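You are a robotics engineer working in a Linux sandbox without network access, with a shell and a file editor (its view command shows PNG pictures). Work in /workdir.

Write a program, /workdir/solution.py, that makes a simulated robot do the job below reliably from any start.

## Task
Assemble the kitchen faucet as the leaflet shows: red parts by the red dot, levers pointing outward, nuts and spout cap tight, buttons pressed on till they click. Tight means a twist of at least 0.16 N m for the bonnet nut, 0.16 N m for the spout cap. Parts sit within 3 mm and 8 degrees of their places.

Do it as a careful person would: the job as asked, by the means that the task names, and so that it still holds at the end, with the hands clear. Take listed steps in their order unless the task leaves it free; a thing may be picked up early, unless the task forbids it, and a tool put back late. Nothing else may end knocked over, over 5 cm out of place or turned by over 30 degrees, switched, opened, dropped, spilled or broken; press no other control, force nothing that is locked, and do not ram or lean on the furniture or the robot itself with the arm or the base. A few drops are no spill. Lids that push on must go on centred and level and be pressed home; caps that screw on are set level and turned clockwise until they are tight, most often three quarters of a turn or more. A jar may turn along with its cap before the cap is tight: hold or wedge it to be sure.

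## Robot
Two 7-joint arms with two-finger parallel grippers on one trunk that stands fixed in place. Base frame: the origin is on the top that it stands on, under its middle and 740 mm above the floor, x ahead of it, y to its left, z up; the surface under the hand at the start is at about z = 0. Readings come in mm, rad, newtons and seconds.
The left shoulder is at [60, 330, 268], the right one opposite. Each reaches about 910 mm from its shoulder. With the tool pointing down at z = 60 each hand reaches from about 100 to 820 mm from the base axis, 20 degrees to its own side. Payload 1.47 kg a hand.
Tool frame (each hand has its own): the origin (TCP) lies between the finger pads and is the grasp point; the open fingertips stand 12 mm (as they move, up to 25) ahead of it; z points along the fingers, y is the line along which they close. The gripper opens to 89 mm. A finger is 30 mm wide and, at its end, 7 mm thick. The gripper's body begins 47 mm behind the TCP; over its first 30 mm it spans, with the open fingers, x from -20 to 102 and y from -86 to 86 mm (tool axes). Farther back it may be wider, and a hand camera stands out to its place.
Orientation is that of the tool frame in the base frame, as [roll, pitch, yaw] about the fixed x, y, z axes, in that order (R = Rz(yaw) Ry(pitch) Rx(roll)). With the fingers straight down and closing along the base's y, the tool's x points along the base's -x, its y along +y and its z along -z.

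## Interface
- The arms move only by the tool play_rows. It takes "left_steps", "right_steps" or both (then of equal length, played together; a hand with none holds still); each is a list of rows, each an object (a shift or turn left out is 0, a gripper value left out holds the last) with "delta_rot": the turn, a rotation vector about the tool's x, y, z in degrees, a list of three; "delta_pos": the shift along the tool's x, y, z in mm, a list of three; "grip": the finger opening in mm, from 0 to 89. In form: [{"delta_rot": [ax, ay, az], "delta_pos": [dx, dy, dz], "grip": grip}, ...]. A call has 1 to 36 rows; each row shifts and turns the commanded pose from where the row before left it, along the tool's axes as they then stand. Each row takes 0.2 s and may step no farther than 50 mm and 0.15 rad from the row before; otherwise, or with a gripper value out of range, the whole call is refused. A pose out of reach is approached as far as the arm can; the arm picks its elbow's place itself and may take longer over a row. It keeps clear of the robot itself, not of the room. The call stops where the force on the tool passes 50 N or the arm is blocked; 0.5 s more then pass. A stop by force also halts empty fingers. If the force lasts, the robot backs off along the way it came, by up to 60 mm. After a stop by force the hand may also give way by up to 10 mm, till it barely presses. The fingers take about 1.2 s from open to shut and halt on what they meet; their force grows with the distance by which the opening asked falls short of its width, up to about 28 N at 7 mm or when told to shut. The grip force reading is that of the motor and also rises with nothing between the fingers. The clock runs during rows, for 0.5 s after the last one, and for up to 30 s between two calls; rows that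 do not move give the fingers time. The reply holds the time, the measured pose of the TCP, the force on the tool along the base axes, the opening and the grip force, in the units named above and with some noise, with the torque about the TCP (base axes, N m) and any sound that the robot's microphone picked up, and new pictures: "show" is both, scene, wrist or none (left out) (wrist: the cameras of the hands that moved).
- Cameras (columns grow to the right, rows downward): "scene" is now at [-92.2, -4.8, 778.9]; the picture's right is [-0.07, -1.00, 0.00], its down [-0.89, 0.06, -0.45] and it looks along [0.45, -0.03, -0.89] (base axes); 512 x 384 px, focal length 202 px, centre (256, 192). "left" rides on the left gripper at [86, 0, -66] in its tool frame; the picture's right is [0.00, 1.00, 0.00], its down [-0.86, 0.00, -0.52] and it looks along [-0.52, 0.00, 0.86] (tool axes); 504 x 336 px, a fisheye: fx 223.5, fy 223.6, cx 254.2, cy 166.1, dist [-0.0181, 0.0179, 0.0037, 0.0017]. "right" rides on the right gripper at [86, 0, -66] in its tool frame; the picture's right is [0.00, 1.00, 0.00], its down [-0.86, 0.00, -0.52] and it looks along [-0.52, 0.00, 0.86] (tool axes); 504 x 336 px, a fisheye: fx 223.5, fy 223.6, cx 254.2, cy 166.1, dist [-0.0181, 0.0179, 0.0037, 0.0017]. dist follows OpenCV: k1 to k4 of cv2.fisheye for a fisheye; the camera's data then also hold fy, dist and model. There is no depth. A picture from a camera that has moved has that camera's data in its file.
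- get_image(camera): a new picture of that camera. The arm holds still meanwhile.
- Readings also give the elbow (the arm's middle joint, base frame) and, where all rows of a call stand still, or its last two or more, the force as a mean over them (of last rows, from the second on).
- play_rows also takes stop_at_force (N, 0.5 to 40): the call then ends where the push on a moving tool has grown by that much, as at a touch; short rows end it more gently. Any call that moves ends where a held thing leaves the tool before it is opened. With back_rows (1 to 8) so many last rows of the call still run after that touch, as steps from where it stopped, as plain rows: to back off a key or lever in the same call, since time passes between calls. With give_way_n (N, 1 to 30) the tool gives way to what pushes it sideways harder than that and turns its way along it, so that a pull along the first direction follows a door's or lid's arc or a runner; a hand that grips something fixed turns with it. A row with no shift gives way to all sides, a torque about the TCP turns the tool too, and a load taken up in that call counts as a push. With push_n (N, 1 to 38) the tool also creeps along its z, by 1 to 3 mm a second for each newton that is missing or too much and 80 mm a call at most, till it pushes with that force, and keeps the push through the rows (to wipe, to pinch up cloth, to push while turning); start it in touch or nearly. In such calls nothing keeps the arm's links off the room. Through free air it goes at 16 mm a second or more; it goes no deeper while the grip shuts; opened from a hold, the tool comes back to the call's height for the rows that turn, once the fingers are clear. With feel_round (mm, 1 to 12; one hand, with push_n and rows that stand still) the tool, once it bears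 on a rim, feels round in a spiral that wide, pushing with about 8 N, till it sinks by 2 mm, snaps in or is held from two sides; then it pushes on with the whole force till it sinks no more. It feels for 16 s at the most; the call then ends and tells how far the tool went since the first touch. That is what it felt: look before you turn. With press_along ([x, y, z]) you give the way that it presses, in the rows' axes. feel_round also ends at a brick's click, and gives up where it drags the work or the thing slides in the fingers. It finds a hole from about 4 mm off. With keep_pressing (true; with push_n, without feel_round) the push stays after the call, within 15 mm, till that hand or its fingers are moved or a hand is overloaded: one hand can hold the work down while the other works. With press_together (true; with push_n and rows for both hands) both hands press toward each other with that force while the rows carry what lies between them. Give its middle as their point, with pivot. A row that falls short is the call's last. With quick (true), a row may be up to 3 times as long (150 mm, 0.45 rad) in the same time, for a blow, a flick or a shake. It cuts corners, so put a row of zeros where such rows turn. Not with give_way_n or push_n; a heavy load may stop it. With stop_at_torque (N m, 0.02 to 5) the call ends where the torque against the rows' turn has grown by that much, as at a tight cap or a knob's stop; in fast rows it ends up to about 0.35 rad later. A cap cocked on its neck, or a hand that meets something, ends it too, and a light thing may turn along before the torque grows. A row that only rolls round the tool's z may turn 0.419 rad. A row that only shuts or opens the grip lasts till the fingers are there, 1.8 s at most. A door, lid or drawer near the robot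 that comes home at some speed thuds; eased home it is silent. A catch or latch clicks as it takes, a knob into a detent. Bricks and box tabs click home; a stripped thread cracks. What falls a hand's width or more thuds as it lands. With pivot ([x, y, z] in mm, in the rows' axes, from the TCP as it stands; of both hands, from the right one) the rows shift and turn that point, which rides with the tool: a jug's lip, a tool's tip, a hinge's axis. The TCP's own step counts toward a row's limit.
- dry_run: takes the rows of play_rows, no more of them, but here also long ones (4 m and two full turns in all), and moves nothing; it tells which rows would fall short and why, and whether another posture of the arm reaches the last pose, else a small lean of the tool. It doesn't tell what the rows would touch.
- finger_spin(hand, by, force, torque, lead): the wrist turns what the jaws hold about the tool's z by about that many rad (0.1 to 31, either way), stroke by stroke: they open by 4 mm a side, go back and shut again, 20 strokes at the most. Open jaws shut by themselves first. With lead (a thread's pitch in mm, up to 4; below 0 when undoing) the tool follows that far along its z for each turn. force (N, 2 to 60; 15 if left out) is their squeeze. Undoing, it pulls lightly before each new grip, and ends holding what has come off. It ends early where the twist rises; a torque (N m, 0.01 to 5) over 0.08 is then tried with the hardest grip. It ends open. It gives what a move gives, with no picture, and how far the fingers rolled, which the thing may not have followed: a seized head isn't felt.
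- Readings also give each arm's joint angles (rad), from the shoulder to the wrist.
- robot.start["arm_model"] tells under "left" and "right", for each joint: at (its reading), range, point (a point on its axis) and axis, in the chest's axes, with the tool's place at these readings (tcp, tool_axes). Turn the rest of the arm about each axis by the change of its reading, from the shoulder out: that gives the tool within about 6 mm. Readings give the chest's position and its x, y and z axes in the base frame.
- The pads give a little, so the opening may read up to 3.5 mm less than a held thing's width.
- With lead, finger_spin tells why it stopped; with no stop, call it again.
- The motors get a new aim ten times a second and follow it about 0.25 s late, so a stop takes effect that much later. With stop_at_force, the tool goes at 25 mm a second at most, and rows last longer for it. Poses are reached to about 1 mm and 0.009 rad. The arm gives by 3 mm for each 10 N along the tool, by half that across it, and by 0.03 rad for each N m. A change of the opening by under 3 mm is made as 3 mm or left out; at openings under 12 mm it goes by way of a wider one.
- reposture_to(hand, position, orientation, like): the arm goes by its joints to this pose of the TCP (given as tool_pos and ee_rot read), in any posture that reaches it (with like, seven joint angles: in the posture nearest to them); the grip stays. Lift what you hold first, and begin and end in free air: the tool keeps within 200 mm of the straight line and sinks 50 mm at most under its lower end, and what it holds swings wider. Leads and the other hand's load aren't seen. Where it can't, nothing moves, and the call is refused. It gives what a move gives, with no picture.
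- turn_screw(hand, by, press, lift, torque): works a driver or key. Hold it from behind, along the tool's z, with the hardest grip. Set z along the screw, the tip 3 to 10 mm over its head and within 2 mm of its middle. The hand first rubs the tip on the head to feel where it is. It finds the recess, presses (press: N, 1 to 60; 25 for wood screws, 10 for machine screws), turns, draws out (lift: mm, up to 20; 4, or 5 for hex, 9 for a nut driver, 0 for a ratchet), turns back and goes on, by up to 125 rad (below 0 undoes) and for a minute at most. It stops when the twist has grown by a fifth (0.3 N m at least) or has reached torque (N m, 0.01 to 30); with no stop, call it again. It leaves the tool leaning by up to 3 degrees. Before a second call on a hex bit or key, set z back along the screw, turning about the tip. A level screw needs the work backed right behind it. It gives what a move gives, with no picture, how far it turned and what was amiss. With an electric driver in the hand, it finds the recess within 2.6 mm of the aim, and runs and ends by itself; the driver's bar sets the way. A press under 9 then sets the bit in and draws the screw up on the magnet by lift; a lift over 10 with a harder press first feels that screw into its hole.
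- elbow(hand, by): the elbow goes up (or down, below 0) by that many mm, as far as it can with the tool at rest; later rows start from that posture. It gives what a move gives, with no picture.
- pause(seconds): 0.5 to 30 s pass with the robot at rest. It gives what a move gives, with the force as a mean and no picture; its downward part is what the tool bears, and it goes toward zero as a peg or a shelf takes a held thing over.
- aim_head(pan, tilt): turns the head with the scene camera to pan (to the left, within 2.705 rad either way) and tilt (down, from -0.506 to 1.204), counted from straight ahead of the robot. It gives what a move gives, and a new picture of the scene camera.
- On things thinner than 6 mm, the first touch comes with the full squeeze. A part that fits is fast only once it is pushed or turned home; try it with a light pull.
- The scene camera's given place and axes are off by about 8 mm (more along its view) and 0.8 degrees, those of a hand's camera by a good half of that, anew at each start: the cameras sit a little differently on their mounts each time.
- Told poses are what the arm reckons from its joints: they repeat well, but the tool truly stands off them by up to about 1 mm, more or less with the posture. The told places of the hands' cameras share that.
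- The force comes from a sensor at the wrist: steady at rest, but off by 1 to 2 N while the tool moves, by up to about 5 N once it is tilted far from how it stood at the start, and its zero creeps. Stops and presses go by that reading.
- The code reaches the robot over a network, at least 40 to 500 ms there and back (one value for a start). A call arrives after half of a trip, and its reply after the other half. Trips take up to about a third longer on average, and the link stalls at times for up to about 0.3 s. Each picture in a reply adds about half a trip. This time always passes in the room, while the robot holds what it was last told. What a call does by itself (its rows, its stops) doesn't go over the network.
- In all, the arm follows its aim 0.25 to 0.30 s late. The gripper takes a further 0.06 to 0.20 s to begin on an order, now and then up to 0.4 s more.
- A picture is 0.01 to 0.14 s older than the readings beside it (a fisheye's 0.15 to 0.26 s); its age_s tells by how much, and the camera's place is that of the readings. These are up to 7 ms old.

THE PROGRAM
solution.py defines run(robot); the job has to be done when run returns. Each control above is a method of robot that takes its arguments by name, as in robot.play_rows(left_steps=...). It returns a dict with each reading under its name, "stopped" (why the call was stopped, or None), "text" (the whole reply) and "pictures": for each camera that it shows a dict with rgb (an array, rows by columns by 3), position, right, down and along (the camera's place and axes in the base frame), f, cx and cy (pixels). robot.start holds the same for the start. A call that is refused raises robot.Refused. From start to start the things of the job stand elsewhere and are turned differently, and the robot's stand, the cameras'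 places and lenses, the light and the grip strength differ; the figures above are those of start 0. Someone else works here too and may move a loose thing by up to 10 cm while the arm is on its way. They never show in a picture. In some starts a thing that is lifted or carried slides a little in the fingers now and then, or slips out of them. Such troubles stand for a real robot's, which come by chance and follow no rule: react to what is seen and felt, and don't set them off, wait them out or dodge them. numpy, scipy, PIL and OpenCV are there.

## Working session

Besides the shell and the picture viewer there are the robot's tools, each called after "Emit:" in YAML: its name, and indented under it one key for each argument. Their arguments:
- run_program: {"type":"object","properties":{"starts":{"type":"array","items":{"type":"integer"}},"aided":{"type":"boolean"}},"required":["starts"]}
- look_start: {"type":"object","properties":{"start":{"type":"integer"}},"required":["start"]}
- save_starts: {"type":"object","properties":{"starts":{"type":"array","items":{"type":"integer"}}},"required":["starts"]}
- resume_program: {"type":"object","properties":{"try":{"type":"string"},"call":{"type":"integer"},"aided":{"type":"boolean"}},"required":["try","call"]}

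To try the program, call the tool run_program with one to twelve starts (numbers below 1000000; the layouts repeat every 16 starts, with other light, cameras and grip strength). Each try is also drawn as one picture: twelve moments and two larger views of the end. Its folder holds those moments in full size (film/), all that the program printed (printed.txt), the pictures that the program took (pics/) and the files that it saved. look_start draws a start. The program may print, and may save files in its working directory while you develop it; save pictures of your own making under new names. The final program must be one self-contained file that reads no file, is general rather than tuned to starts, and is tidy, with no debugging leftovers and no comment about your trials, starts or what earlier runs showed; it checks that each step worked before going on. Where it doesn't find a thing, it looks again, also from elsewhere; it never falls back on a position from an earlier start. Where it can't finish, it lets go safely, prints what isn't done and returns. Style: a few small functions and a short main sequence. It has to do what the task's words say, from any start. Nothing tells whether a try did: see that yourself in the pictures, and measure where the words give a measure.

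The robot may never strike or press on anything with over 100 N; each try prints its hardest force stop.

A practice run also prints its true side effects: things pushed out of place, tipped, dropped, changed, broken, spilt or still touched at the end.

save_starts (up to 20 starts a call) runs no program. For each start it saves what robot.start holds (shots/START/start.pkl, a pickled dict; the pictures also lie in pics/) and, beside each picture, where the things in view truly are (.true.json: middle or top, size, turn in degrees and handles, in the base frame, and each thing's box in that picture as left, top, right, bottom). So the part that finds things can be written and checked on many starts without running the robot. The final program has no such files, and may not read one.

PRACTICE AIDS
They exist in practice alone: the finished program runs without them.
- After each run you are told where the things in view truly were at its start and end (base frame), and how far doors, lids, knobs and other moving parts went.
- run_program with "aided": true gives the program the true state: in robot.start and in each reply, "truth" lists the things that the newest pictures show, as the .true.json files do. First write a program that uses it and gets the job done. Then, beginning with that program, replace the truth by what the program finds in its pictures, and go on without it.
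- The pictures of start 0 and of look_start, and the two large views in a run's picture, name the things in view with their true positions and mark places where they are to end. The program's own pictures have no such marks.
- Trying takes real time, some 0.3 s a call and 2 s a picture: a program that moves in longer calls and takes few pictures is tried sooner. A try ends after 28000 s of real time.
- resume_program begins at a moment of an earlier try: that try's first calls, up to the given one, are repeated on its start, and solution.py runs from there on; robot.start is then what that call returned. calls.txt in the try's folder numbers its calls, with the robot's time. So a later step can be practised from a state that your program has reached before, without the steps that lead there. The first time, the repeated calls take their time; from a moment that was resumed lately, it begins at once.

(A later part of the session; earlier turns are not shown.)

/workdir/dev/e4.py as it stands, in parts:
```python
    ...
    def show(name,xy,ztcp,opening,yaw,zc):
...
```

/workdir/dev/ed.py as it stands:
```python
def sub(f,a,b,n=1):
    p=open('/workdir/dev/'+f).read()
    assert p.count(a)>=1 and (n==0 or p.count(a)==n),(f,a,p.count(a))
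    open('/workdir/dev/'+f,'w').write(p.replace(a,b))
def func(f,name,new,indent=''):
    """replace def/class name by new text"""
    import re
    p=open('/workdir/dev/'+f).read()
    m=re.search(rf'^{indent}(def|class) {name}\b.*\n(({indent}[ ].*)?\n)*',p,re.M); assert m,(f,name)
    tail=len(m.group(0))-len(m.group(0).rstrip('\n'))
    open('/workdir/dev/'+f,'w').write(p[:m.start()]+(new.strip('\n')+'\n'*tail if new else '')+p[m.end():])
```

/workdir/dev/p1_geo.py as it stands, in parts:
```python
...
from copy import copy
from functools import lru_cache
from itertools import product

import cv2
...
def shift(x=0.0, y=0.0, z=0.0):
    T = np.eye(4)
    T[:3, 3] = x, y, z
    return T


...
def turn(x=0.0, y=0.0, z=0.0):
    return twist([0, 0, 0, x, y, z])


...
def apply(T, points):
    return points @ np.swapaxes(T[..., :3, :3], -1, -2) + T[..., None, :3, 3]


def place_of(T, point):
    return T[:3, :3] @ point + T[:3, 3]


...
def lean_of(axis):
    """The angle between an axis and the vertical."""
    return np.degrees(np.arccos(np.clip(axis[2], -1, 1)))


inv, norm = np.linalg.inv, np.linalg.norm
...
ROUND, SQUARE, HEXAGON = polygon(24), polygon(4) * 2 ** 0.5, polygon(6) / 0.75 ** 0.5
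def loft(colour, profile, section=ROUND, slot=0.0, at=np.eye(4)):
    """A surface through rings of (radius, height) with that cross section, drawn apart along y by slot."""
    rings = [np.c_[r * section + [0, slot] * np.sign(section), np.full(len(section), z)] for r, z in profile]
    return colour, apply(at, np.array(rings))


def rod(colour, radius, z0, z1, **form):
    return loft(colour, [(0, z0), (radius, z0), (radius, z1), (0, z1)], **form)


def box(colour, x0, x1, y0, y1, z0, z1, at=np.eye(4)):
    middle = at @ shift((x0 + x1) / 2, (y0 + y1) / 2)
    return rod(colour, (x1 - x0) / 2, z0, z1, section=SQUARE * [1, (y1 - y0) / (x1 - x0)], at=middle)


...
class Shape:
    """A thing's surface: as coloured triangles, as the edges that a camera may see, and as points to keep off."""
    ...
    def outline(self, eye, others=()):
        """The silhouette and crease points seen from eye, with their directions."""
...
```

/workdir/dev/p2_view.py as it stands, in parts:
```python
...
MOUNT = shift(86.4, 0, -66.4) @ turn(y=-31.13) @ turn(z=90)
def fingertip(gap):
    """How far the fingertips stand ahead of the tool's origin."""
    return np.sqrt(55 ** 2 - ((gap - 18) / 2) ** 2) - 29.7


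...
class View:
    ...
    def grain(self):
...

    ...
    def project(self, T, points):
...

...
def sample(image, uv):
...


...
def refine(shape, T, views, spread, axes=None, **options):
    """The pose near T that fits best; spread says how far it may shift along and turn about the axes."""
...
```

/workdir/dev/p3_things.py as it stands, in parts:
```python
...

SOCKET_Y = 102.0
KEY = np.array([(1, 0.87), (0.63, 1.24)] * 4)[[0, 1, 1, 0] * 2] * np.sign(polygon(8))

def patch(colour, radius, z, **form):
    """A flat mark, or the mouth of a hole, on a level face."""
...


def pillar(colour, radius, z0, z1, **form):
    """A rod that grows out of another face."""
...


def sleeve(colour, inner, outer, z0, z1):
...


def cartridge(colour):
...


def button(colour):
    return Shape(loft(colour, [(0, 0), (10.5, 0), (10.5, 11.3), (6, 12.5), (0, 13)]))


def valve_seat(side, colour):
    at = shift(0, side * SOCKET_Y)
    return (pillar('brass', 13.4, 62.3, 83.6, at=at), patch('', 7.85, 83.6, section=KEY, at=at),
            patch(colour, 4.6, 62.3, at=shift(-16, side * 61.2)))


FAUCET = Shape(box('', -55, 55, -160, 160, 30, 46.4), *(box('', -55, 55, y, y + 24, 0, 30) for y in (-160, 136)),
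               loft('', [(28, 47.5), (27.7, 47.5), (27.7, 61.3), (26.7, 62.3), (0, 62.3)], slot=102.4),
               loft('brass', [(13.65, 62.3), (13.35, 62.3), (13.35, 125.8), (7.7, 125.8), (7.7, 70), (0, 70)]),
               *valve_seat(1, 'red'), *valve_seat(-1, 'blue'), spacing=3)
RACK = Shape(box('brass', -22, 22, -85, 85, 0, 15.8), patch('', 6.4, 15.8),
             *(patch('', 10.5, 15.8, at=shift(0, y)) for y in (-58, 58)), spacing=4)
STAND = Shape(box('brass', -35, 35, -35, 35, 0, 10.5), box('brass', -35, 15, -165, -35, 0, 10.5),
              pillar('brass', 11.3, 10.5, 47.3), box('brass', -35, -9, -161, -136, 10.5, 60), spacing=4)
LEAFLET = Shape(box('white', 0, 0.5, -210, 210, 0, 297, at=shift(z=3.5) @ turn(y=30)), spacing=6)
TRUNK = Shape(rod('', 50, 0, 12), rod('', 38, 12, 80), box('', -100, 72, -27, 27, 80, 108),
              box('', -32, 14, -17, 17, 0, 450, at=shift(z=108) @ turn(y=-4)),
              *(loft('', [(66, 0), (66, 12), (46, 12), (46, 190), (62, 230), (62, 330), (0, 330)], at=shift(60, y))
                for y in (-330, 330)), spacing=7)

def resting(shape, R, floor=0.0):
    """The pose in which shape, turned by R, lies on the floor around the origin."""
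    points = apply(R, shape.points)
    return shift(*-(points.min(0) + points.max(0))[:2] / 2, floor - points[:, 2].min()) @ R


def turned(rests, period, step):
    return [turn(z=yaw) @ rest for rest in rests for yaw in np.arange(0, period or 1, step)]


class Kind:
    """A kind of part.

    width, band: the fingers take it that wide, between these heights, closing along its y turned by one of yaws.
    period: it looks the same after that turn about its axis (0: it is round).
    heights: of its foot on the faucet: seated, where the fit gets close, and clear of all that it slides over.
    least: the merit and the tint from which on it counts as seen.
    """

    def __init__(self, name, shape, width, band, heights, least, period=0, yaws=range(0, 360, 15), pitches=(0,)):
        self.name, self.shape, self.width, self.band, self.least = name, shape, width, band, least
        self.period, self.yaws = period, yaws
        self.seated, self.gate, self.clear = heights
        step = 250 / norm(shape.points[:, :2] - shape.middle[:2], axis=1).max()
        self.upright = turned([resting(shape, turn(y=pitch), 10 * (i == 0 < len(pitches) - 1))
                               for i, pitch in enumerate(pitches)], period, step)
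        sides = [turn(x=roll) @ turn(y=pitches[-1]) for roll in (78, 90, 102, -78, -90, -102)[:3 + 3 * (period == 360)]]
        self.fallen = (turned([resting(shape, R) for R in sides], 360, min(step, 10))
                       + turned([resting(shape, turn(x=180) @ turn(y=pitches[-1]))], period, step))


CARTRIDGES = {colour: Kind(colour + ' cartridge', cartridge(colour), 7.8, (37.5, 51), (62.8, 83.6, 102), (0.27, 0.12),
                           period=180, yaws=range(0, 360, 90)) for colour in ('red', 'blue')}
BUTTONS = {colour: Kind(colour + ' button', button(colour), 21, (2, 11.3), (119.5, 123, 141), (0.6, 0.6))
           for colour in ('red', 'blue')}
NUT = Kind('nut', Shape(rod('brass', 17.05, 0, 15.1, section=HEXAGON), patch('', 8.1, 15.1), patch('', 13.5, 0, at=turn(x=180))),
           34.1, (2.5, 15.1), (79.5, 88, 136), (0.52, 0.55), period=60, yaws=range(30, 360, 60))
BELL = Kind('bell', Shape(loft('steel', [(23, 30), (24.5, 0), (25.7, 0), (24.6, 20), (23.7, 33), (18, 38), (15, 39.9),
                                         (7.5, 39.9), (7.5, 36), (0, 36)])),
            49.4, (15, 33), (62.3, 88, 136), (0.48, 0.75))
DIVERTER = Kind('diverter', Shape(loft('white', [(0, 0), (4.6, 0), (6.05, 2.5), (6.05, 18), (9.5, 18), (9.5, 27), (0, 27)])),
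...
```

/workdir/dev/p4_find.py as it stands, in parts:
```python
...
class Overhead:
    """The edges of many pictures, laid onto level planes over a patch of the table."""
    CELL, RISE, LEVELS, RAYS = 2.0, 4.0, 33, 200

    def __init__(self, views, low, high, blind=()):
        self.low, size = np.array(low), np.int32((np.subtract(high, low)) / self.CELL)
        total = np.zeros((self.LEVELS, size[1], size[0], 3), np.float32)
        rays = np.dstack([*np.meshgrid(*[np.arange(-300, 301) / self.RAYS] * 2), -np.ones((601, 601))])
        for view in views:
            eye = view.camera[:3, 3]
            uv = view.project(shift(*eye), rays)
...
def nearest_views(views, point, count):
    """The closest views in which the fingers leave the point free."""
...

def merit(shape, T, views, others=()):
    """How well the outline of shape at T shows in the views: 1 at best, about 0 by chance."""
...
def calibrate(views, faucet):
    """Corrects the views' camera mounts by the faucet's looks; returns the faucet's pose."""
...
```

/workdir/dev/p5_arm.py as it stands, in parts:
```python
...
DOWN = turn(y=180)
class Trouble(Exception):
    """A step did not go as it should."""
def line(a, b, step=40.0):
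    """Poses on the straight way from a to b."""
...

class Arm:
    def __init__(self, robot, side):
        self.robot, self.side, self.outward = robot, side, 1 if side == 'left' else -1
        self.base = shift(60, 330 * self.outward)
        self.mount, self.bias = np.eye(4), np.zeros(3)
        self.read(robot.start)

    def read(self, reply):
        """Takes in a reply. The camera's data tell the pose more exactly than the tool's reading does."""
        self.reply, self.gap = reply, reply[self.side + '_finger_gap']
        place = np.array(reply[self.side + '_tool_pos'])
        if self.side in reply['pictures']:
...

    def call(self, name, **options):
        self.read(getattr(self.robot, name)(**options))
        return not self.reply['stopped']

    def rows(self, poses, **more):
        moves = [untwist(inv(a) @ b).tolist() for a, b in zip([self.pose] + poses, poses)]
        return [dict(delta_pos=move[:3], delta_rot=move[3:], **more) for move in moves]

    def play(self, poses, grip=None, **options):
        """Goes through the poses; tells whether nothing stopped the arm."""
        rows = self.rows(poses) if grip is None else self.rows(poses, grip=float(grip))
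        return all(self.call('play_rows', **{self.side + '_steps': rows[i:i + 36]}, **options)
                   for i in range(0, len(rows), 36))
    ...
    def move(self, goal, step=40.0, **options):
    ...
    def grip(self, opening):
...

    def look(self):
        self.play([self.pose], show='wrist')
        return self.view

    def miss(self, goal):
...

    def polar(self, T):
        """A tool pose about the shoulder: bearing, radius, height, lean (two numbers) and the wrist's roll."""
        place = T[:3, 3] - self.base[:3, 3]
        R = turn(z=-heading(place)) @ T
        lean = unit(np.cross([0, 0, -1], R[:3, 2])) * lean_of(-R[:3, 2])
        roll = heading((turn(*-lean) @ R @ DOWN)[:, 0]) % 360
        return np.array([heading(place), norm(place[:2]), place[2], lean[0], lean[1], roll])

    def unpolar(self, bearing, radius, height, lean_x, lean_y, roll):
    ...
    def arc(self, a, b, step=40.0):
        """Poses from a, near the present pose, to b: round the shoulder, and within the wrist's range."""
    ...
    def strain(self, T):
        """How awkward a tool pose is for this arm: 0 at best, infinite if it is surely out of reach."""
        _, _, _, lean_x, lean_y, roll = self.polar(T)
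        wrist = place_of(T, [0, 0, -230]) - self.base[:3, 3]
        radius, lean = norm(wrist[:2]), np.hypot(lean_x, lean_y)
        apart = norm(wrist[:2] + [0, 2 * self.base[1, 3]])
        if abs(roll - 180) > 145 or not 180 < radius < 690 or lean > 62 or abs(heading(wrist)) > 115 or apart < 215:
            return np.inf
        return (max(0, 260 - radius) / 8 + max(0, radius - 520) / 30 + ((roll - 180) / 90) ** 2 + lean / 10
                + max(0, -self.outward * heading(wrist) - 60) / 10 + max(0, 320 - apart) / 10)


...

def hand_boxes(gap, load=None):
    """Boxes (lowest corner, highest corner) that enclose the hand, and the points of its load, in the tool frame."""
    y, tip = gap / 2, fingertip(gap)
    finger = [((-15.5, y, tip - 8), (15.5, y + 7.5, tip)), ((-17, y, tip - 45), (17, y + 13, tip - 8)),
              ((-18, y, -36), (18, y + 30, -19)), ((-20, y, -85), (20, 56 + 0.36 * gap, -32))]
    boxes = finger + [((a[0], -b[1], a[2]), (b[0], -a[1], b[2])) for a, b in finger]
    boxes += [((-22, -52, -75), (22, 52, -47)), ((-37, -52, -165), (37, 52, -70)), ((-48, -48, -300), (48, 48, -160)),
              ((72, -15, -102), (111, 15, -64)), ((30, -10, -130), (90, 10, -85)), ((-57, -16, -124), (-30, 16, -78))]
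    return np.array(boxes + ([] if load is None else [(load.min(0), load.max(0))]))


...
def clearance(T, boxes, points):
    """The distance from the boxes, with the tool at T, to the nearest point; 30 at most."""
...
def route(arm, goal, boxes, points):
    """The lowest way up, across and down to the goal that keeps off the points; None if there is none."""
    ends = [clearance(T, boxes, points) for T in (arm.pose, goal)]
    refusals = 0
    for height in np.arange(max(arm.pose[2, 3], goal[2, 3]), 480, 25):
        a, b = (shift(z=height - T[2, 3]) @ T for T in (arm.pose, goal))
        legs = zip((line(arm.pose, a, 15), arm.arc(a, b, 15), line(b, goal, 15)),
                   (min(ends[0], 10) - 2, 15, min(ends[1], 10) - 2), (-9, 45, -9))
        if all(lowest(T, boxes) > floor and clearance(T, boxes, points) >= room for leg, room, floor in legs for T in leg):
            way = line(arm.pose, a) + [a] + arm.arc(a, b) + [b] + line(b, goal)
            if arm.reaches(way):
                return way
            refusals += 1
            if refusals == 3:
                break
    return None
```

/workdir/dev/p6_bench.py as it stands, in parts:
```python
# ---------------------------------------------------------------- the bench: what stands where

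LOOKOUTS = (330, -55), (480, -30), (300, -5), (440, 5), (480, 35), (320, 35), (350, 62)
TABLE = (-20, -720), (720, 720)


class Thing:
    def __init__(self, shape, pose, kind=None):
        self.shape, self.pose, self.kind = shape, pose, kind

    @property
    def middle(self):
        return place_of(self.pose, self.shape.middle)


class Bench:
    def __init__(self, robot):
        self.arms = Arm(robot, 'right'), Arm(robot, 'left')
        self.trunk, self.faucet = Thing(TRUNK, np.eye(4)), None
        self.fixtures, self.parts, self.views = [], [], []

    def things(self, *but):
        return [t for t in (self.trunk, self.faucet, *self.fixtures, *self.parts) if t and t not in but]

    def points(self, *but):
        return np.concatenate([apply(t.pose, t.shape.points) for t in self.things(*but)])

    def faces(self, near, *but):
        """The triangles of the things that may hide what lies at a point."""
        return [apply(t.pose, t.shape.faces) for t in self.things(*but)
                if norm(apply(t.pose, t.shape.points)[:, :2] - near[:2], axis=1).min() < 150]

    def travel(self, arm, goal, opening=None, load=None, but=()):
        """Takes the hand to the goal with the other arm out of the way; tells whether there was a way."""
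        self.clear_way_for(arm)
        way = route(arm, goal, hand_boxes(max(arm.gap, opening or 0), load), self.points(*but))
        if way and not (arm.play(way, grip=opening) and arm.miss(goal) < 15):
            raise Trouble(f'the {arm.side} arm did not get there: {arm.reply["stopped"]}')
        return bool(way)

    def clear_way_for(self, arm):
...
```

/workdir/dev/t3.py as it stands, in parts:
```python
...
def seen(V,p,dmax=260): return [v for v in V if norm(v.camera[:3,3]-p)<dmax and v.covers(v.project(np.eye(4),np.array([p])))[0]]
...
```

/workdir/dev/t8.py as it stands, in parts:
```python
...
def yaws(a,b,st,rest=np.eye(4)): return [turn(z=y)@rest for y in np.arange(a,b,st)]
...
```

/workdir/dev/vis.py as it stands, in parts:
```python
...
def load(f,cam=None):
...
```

```bash
cd /workdir/dev; mkdir -p v1; cp p[1-8]_*.py hooks.py state.py exper.py v1/; cat > w1.py <<'E'
from ed import *
sub('p1_geo.py','from functools import lru_cache\n','from functools import lru_cache\nfrom heapq import heapify, heappop, heappush\n')
p=open('p3_things.py').read()
head=p[:p.index('def resting(')]
head=head.replace("SOCKET_Y = 102.0\n","SOCKET_Y, DOT = 102.0, (-16, 61.2, 62.3)\n")
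head=head.replace("""def valve_seat(side, colour):
    at = shift(0, side * SOCKET_Y)
    return (pillar('brass', 13.4, 62.3, 83.6, at=at), patch('', 7.85, 83.6, section=KEY, at=at),
            patch(colour, 4.6, 62.3, at=shift(-16, side * 61.2)))
""","""def valve_seat(side):
    at = shift(0, side * SOCKET_Y)
    return (pillar('brass', 13.4, 62.3, 83.6, at=at), patch('', 7.85, 83.6, section=KEY, at=at),
            patch('', 4.6, 0, at=shift(*np.multiply(DOT, [1, side, 1]))))
""").replace("*valve_seat(1, 'red'), *valve_seat(-1, 'blue')","*valve_seat(1), *valve_seat(-1)")
head=head.replace("""    return Shape(loft(colour, [(0, 0), (10.5, 0), (10.5, 11.3), (6, 12.5), (0, 13)]))""",
"""    return Shape(loft(colour, [(0, 0), (10.5, 0), (10.5, 11.3), (6, 12.5), (0, 13)]), patch('', 3.6, 0, at=turn(x=180)))""")
tail='''def resting(shape, R, floor=0.0):
    """The pose in which shape, turned by R, lies on the floor around the origin."""
    points = apply(R, shape.points)
    return shift(*-(points.min(0) + points.max(0))[:2] / 2, floor - points[:, 2].min()) @ R


class Handle:
    """A stretch of a part for the fingers: that wide, and between the heights in band along the z of at.

    They close along its y, turned by one of the yaws.
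    """

    def __init__(self, width, band, yaws=range(0, 360, 15), at=np.eye(4)):
        self.width, self.band, self.yaws, self.at = width, band, yaws, at


class Kind:
    """A kind of part.

    handles: it is fitted by the first one; the others serve to pick it up when it has fallen over.
    heights: of its foot on the faucet: seated, where the fit gets close, and clear of all that it slides over.
    least: the merit and the tint from which on it counts as seen.
    period: it looks the same after that turn about its axis (0: it is round).
    pitches: how far it may be nose down when upright; on a bare table it rests at the last one.
    """

    def __init__(self, name, shape, handles, heights, least, period=0, pitches=(0,)):
        self.name, self.shape, self.handles, self.least, self.period = name, shape, handles, least, period
        self.width, self.rest = handles[0].width, turn(y=pitches[-1])
        self.seated, self.gate, self.clear = heights
        self.upright = [turn(y=pitch) for pitch in pitches]
        rolls = (45, 76, 90, 104, 180, -45, -76, -90, -104)[:9 if period == 360 else 5]
        self.fallen = [turn(x=roll) @ (self.rest if roll == 180 else np.eye(4)) for roll in rolls]

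    def rests(self, tilts, floors):
        """For each tilt and floor: the part lying there, turned in all ways that look different."""
        step = np.clip(250 / norm(self.shape.points - self.shape.middle, axis=1).max(), 4, 12)
        return [[turn(z=yaw) @ resting(self.shape, R, floor)
                 for yaw in np.arange(0, (self.period or 1) if abs(R[2, 2]) > 0.999 else 360, step)]
                for R in tilts for floor in floors]


CARTRIDGES = {colour: Kind(colour + ' cartridge', cartridge(colour),
                           [Handle(7.8, (37.5, 51), range(0, 360, 90)), Handle(24.2, (20.5, 24.5))],
                           (62.8, 83.6, 102), (0.27, 0.12), period=180) for colour in ('red', 'blue')}
BUTTONS = {colour: Kind(colour + ' button', button(colour), [Handle(21, (2, 11.3))], (119.5, 123, 141), (0.6, 0.6))
           for colour in ('red', 'blue')}
NUT = Kind('nut', Shape(rod('brass', 17.05, 0, 15.1, section=HEXAGON), patch('', 8.1, 15.1), patch('', 13.5, 0, at=turn(x=180))),
           [Handle(34.1, (2.5, 15.1), range(30, 360, 60)), Handle(37, (0, 15.1), range(0, 360, 60))],
           (79.5, 88, 136), (0.52, 0.55), period=60)
BELL = Kind('bell', Shape(loft('steel', [(23, 30), (24.5, 0), (25.7, 0), (24.6, 20), (23.7, 33), (18, 38), (15, 39.9),
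                                         (7.5, 39.9), (7.5, 36), (0, 36)])),
            [Handle(49.4, (15, 33)), Handle(50.5, (0, 18))], (62.3, 88, 136), (0.48, 0.75))
DIVERTER = Kind('diverter', Shape(loft('white', [(0, 0), (4.6, 0), (6.05, 2.5), (6.05, 18), (9.5, 18), (9.5, 27), (0, 27)])),
                [Handle(19, (19.3, 27))], (108.3, 125.8, 143), (0.62, 0.5))
RING = Kind('ring', Shape(sleeve('white', 14.85, 21.7, 0, 9.1)), [Handle(43.4, (2, 9.1))], (62.3, 125.8, 150), (0.68, 0.55))
TUBE = shift(z=8.5) @ turn(y=64.8)
SPOUT = Kind('spout', Shape(sleeve('steel', 13.85, 20.2, 0, 41.2), loft('steel', [(8.9, 19), (8.9, 155)], at=TUBE),
                            rod('steel', 11.85, 51.3, 84.2, at=shift(150)), rod('', 8.9, 48.9, 51.3, at=shift(150)), spacing=3),
             [Handle(40.4, (33.3, 41.2), (90, 270)), *(Handle(17.8, (s - 14, s + 14), at=TUBE) for s in (70, 95))],
             (71.5, 125.8, 150), (0.5, 0.5), period=360, pitches=(0, 8, 15, 24, 20))
CAP = Kind('cap', Shape(loft('steel', [(0, 0), (20, 0), (19.3, 29.3), (12, 31.2), (0, 32)]), patch('', 13.5, 0, at=turn(x=180))),
           [Handle(40, (8, 29))], (116, 125.8, 150), (0.55, 0.75))
LEVER = Kind('lever', Shape(rod('steel', 12.8, 0, 15.6), box('steel', 11, 65, -5.8, 5.8, 4.5, 11.5),
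                            patch('', 4.1, 15.6, section=SQUARE), patch('', 5, 0, section=SQUARE, at=turn(x=180))),
             [Handle(26, (2, 15.6)), Handle(7, (18, 46), (90, 270), shift(z=8) @ turn(y=90))],
             (102.2, 123, 141), (0.53, 0.7), period=360)
'''
open('p3_things.py','w').write(head+tail)
func('p4_find.py','match','''
    def match(self, edges, rest):
        """How well the edges of a thing, turned as in rest, fit at each cell."""
        point, along = apply(rest, edges[:, 0]), edges[:, 1] @ rest[:3, :3].T
        score = np.zeros(self.grain.shape[2:], np.float32)
        rows, columns = score.shape
        cells = np.int32(np.round(point / [self.CELL, self.CELL, self.RISE]))
        for (i, j, level), angle in zip(cells, 2 * np.arctan2(along[:, 1], along[:, 0])):
            a, b = self.grain[max(level, 0), :, max(j, 0):rows + j, max(i, 0):columns + i]
            part = cv2.addWeighted(a, np.cos(angle), b, np.sin(angle), 0, dtype=cv2.CV_32F)
            score[max(-j, 0):rows - j, max(-i, 0):columns - i] -= part
        return score / (125 * len(edges) + 1)
''','    ')
func('p4_find.py','peaks','''
    def peaks(self, shape, rests, count=40):
        """The best places for shape as (score, pose); the rests are one pose, turned about the vertical."""
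        edges = shape.outline(inv(rests[0])[:3] @ [20, 30, 3000, 1])
        level, height = abs(edges[:, 1] @ rests[0][2, :3]) < 0.9, apply(rests[0], edges[:, 0])[:, 2]
        edges = edges[level & (height < self.RISE * (self.LEVELS - 1))]
        best, which = np.zeros(self.grain.shape[2:], np.float32), np.zeros(self.grain.shape[2:], int)
        for index, rest in enumerate(rests):
            score = self.match(edges[::len(edges) // 120 + 1], rest)
            which[score > best] = index
            best = np.maximum(best, score)
        cells = np.argwhere((best == cv2.dilate(best, np.ones((13, 13)))) & (best > 0.05))
        cells = sorted(map(tuple, cells), key=lambda cell: -best[cell])[:count]
        return [(best[c], shift(*self.low + np.multiply(c[::-1], self.CELL)) @ rests[which[c]]) for c in cells]
''','    ')
sub('p4_find.py','CELL, RISE, LEVELS, RAYS = 2.0, 4.0, 33, 200','CELL, RISE, LEVELS, RAYS = 2.0, 4.0, 40, 200')
E
python3 w1.py; python3 - <<'E'
import pickle
for s in (1600,1607):
    near=pickle.load(open(f'/workdir/runs/022_start{s}/near.pkl','rb'))
    for t,g in near: print(s,t['name'],t['centre'],t.get('tilt'),t.get('yaw'),len(g))
E
```

```text
1600 spout cap [395.0, -411.0, 20.0] 90 -15.0 3
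1600 swivel spout [306.0, -301.0, 16.0] 90 -58.0 3
1600 cold button [361.0, -253.0, 6.0] 180 -125.0 3
1600 lever handle [266.0, -161.0, 8.0] 0 -64.0 3
1600 hot button [235.0, -80.0, 10.0] 85 -9.0 3
1600 lever handle [294.0, -57.0, 11.0] 90 126.0 3
1600 bonnet nut [173.0, 4.0, 8.0] 0 -149.0 3
1600 bell cover [474.0, 118.0, 25.0] 92 115.0 3
1600 bonnet nut [295.0, 139.0, 8.0] 0 24.0 3
1600 hot cartridge [457.0, 152.0, 13.0] 82 121.0 3
1600 spray diverter [463.0, 180.0, 8.0] 78 150.0 3
1600 bell cover [516.0, 271.0, 20.0] 0 163.0 3
1600 bearing ring [342.0, 342.0, 5.0] 0 91.0 3
1607 hot button [50.0, -412.0, 10.0] 85 16.0 3
1607 swivel spout [388.0, -383.0, 38.0] 90 46.0 3
1607 lever handle [303.0, -370.0, 7.0] 175 155.0 3
1607 spout cap [369.0, -334.0, 20.0] 90 74.0 3
1607 cold cartridge [260.0, -225.0, 14.0] 74 -131.0 3
1607 cold button [197.0, -149.0, 6.0] 0 -83.0 3
1607 lever handle [188.0, -117.0, 8.0] 0 -1.0 3
1607 bell cover [587.0, -96.0, 23.0] 180 27.0 0
1607 spray diverter [257.0, -43.0, 14.0] 180 -110.0 3
1607 bonnet nut [210.0, -16.0, 8.0] 0 -111.0 3
1607 bell cover [285.0, 59.0, 20.0] 0 112.0 3
1607 bonnet nut [137.0, 63.0, 8.0] 180 -11.0 3
1607 bearing ring [228.0, 232.0, 5.0] 0 -13.0 3
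1607 hot cartridge [325.0, 287.0, 14.0] 74 -169.0 3
```

```bash
cd /workdir/dev; cat > w2.py <<'E'
from ed import *
func('p5_arm.py','__init__','''
    def __init__(self, robot, side):
        self.robot, self.side, self.outward = robot, side, 1 if side == 'left' else -1
        self.base = shift(60, 330 * self.outward)
        self.mount, self.bias = np.eye(4), np.zeros(3)
        self.load, self.held, self.held_gap, self.snapped = None, None, 0.0, False
        self.read(robot.start)
''','    ')
sub('p5_arm.py','class Arm:\n','''class Arm:
    """One arm with its hand and camera; load is the part in its fingers, and held that part's pose in the tool frame."""

''')
func('p5_arm.py','call','''
    def call(self, name, **options):
        """Calls the robot; tells whether nothing stopped the arm."""
        self.read(getattr(self.robot, name)(**options))
        self.snapped |= 'heard: snap' in self.reply['text']
        if self.load:
            self.load.pose = self.pose @ self.held
            if self.gap < max(self.held_gap / 2, self.held_gap - 7):
                part, self.load = self.load, None
                raise Trouble(f'the {part.kind.name} has slipped out')
        return not self.reply['stopped']
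''','    ')
sub('p5_arm.py','''    def look(self):''','''    def release(self):
        self.load = None
        self.grip(self.gap + 13)

    def back_off(self):
        self.move(hover(self.pose, self.gap), 15)

    def look(self):''')
sub('p5_arm.py','''    def polar(self, T):''','''    def boxes(self, opening):
        """Boxes in the tool frame that enclose the hand and its load."""
        if not self.load:
            return hand_boxes(opening)
        points = apply(self.held, self.load.shape.points)
        return np.concatenate([hand_boxes(opening), [(points.min(0), points.max(0))]])

    def polar(self, T):''')
sub('p5_arm.py','not 180 < radius < 690','not 215 < radius < 690')
func('p5_arm.py','hand_boxes','''
def hand_boxes(gap):
    """Boxes (lowest corner, highest corner) that enclose the hand, in the tool frame."""
    y, tip = gap / 2, fingertip(gap)
    finger = [((-15.5, y, tip - 8), (15.5, y + 7.5, tip)), ((-17, y, tip - 45), (17, y + 13, tip - 8)),
              ((-18, y, -36), (18, y + 30, -19)), ((-20, y, -85), (20, 56 + 0.36 * gap, -32))]
    body = [((-22, -52, -75), (22, 52, -47)), ((-37, -52, -165), (37, 52, -70)), ((-48, -48, -300), (48, 48, -160)),
            ((72, -15, -102), (111, 15, -64)), ((30, -10, -130), (90, 10, -85)), ((-57, -16, -124), (-30, 16, -78))]
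    return np.array(finger + [((a[0], -b[1], a[2]), (b[0], -a[1], b[2])) for a, b in finger] + body)


def hover(tool, gap):
    """The pose behind a grasp from which the hand looks at a part and goes in."""
    return tool @ shift(z=-max(45, 70 - place_of(tool, [0, 0, fingertip(gap)])[2]))
''')
sub('p5_arm.py','(-9, 45, -9)','(-9, 65, -9)')
open('p6_bench.py','w').write('''# ---------------------------------------------------------------- the bench: what stands where

LOOKOUTS = (330, -55), (480, -30), (300, -5), (440, 5), (480, 35), (320, 35), (350, 62)
TABLE = (-20, -720), (720, 720)
FLOORS = 0, 13, 46.4, 62.3


class Thing:
    """Something on the table, with the views that it was found in."""

    def __init__(self, shape, pose, kind=None, views=()):
        self.shape, self.pose, self.kind, self.views = shape, pose, kind, list(views)

    @property
    def middle(self):
        return place_of(self.pose, self.shape.middle)

    @property
    def points(self):
        return apply(self.pose, self.shape.points)

    @property
    def faces(self):
        return apply(self.pose, self.shape.faces)


class Bench:
    """The arms and all that is known about the table.

    todo: the steps still to be done.
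    unsure: the parts that have been handled since they were last seen.
    tried: the grasps that have been tried in the present step.
    """

    def __init__(self, robot):
        self.arms = Arm(robot, 'right'), Arm(robot, 'left')
        self.trunk, self.faucet, self.red_side = Thing(TRUNK, np.eye(4)), None, 0
        self.fixtures, self.parts, self.views, self.surveys = [], [], [], 0
        self.todo, self.unsure, self.tried = list(STEPS), [], []

    def things(self, *but):
        return [t for t in (self.trunk, self.faucet, *self.fixtures, *self.parts) if t and t not in but]

    def points(self, *but):
        return np.concatenate([t.points for t in self.things(*but)])

    def faces(self, near, *but):
        """The triangles of the things that may hide what lies at a point."""
        return [t.faces for t in self.things(*but) if norm(t.points[:, :2] - near[:2], axis=1).min() < 150]

    def seat(self, kind, side=0):
        """Where a part belongs, in the faucet's frame."""
        side *= self.red_side
        return shift(0, side * SOCKET_Y, kind.seated) @ turn(z={SPOUT: 183.5, LEVER: 90 * side}.get(kind, 0))

    def missing(self):
        """A kind for each part that is still needed and has not been found."""
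        kinds = [kind for kind, _ in self.todo]
        for part in self.parts:
            kinds.remove(part.kind)
        return kinds

    def travel(self, arm, goal, opening=None):
        """Takes the hand to the goal with the other arm out of the way; tells whether there was a way."""
        self.clear_way_for(arm)
        way = route(arm, goal, arm.boxes(max(arm.gap, opening or 0)), self.points())
        if way and not (arm.play(way, grip=opening) and arm.miss(goal) < 15):
            raise Trouble(f'the {arm.side} arm did not get there: {arm.reply["stopped"]}')
        return bool(way)

    def clear_way_for(self, arm):
        self.park(self.arms[arm is self.arms[0]])

    def park(self, arm):
        goal = arm.unpolar(85 * arm.outward, 370, 340, 0, 0, 180)
        if arm.miss(goal) > 30:
            way = route(arm, goal, arm.boxes(arm.gap), self.points())
            arm.play(way or line(arm.pose, shift(z=60) @ arm.pose) + arm.arc(shift(z=60) @ arm.pose, goal))

    def survey(self):
        """Pictures of the whole table from above, from other places each time."""
        self.views, aside = [], (0, -1, 1)[self.surveys % 3]
        self.surveys += 1
        for arm, (radius, bearing) in product(self.arms, LOOKOUTS):
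            eye = arm.base @ turn(z=-arm.outward * (bearing + 12 * aside)) @ shift(radius, 0, 350)
            if self.travel(arm, eye @ turn(z=180 + 35 * aside) @ turn(y=20) @ DOWN @ shift(*-MOUNT[:3, 3]), opening=89):
                self.views.append(arm.look())

    def peek(self, arm, point, height, roll):
        """Takes a picture with the hand over a point; tells whether it could get there."""
        bearing, radius = arm.polar(shift(*point))[:2]
        T = arm.unpolar(bearing, np.clip(radius, 240, 650), height, 0, 0, roll)
        there = arm.strain(T) < np.inf and clearance(T, hand_boxes(89), self.points()) > 20 and self.travel(arm, T, 89)
        if there:
            self.views.append(arm.look())
        return there

    def look_around(self, point):
        """Pictures of one place, from close by and from three sides."""
        self.views, arms = [], sorted(self.arms, key=lambda arm: abs(arm.polar(shift(*point))[1] - 400))
        for roll in 70, 180, 290:
            any(self.peek(arm, point, height, roll) for arm in arms for height in (130, 175, 220))

    def rate(self, thing):
        """The merit and the tint of a thing in its views."""
        others = self.faces(thing.middle, thing)
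        return np.array([judge(thing.shape, thing.pose, thing.views, others) for judge in (merit, tint)])

    def sightings(self, shape, peaks, least, tries, kind=None, seat=None):
        """The things of that shape that the views bear out at some of the peaks, the best first."""
        taken, found, checked = cKDTree(self.points(*self.fixtures)), [], []
        bearers = cKDTree(self.points())
        for _, T in sorted(peaks, key=lambda peak: -peak[0]):
            points, middle = apply(T, shape.points[::5]), place_of(T, shape.middle)
            foot = points[:, 2].min()
            borne = foot < 5 or bearers.query(points[points[:, 2] < foot + 5])[0].min() < 7
            free = np.mean(taken.query(points[points[:, 2] > foot + 5])[0] < 4) < 0.2
            seated = seat is not None and norm(T[:2, 3] - seat[:2, 3]) < 4 and foot > seat[2, 3] - 1
            if (borne and free or seated) and sum(norm(middle[:2] - c[:2]) < 20 for c in checked) < 8:
                standing = foot < 1 and lean_of(T[:3, 2]) < 1 and kind is not SPOUT
                views = nearest_views(self.views, middle, 5)
                T = refine(shape, T, views, [3, 3, 0, 0, 0, 3] if standing else [3, 3, 3, 6, 6, 4], others=self.faces(middle))
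                thing = Thing(shape, T, kind, views)
                rating = self.rate(thing)
                if all(rating > least):
                    found.append((rating[0] + 0.05 * standing, thing))
                checked.append(middle)
                if len(checked) == tries:
                    break
        return [thing for _, thing in sorted(found, key=lambda f: -f[0])]

    def find_faucet(self):
        """Finds the faucet, and by it how the cameras truly sit on the hands."""
        T = Overhead(self.views, *TABLE).peaks(FAUCET, [turn(z=yaw) for yaw in range(-90, 90, 3)])[0][1]
        T = calibrate(self.views, T)
        if merit(FAUCET, T, nearest_views(self.views, T[:3, 3], 5)) < 0.45:
            raise Trouble('the faucet is not to be seen')
        self.faucet = Thing(FAUCET, T)

    def study_faucet(self):
        """Looks at the faucet closely with each hand: to calibrate the cameras finely, and to find the red dot."""
        for arm, (roll, y) in product(self.arms[::-1], ((60, 50), (140, -50), (220, 50), (300, -50))):
            self.peek(arm, place_of(self.faucet.pose, [0, y, 0]), 175, roll)
        pose = calibrate(self.views, self.faucet.pose)

        def redness(guess):
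            dot = place_of(pose @ turn(z=guess[0]), np.multiply(DOT, [1, guess[1], 1]))
            rgb = np.array([sample(v.rgb, v.project(np.eye(4), dot[None]))[0] for v in nearest_views(self.views, dot, 5)])
            return np.median(rgb[:, 0] / (rgb[:, 1] + 10))

        yaw, self.red_side = max(product((0, 180), (1, -1)), key=redness)
        self.faucet.pose = pose @ turn(z=yaw)

    def find_fixtures(self):
        self.fixtures = []
        overhead = Overhead(self.views, *TABLE, blind=[self.faucet.faces, self.trunk.faces])
        for shape in LEAFLET, RACK, STAND:
            peaks = overhead.peaks(shape, [turn(z=yaw) for yaw in range(-44, 45, 2)])
            self.fixtures += self.sightings(shape, peaks, (0.4, 0.3), tries=5)[:1]

    def find_parts(self):
        """Brings the list of parts up to date with a survey; what does not stand upright is looked for from close by."""
        for part in list(self.parts):
            part.views = nearest_views(self.views, part.middle, 5)
            if self.rate(part)[0] < 0.75 * part.kind.least[0]:
                self.parts.remove(part)
        overhead = Overhead(self.views, *TABLE, blind=[t.faces for t in self.things(*self.parts) if t.shape not in (RACK, STAND)])
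        for kind in sorted(self.missing(), key=lambda kind: (kind in CARTRIDGES.values(), kind is CAP, -kind.least[0])):
            rests = kind.rests(kind.upright, (0, 10) if kind is SPOUT else (0,))
            peaks = [peak for turns in rests for peak in overhead.peaks(kind.shape, turns)]
            self.parts += self.sightings(kind.shape, peaks, kind.least, 6 + 2 * len(rests), kind)[:1]
        for kind, point in [(kind, point) for kind in set(self.missing()) for point in self.leads(kind)]:
            if kind in self.missing():
                self.search_near(kind, point)

    def search(self, kind, low, high, share, seat=None):
        """The sightings of a part in a patch of the table, however it lies; share is how clearly it has to show."""
        overhead = Overhead(self.views, low, high, blind=[t.faces for t in self.things() if t.shape in (TRUNK, LEAFLET)])
        rests = kind.rests(kind.upright + kind.fallen, FLOORS) + kind.rests([np.eye(4)], np.arange(kind.seated, kind.gate, 10))
        peaks = [peak for turns in rests for peak in overhead.peaks(kind.shape, turns, 15)]
        return self.sightings(kind.shape, peaks, np.multiply(kind.least, share), 32, kind, seat)

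    def leads(self, kind):
        """The likeliest few places of a part that the survey does not show clearly."""
        places = []
        for thing in self.search(kind, *TABLE, 0.4):
            if all(norm(thing.middle - place) > 90 for place in places):
                places.append(thing.middle)
        return places[:3]

    def search_near(self, kind, point, seat=None):
        """Looks for a part around a point; tells whether it is there."""
        self.look_around(point)
        found = self.search(kind, point[:2] - 160, point[:2] + 160, 0.8, seat)
        self.parts += found[:1]
        return bool(found)

    def locate(self, kind, seat):
        """The loose part of that kind that is nearest to the seat; first looks for whatever has got lost."""
        lost = False
        while self.unsure:
            part = self.unsure[-1]
            self.parts = [other for other in self.parts if other is not part]
            lost |= not self.search_near(part.kind, part.middle, seat if part.kind is kind else None)
            self.unsure.pop()
        if lost or all(part.kind is not kind for part in self.parts):
            self.survey()
            self.find_fixtures()
            self.find_parts()
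        parts = [part for part in self.parts if part.kind is kind]
        if not parts:
            raise Trouble(f'no {kind.name} is to be seen')
        return min(parts, key=lambda part: norm(part.middle - seat[:3, 3]))
''')
open('p3_things.py','a').write('''
# The leaflet's steps: a kind of part, and its place (1: by the red dot, -1: by the blue dot, 0: the middle post).
STEPS = [(CARTRIDGES['red'], 1), (CARTRIDGES['blue'], -1), (NUT, 1), (NUT, -1), (BELL, 1), (BELL, -1), (DIVERTER, 0),
         (RING, 0), (SPOUT, 0), (CAP, 0), (LEVER, 1), (LEVER, -1), (BUTTONS['red'], 1), (BUTTONS['blue'], -1)]


''')
E
python3 w2.py; for f in p1_geo p2_view p3_things p4_find p5_arm; do tail -c 60 $f.py | xxd | tail -1; done; head -3 p2_view.py
```

```text
# ---------------------------------------------------------------- pictures

MOUNT = shift(86.4, 0, -66.4) @ turn(y=-31.13) @ turn(z=90)bash: xxd: command not found
bash: xxd: command not found
bash: xxd: command not found
bash: xxd: command not found
bash: xxd: command not found
```

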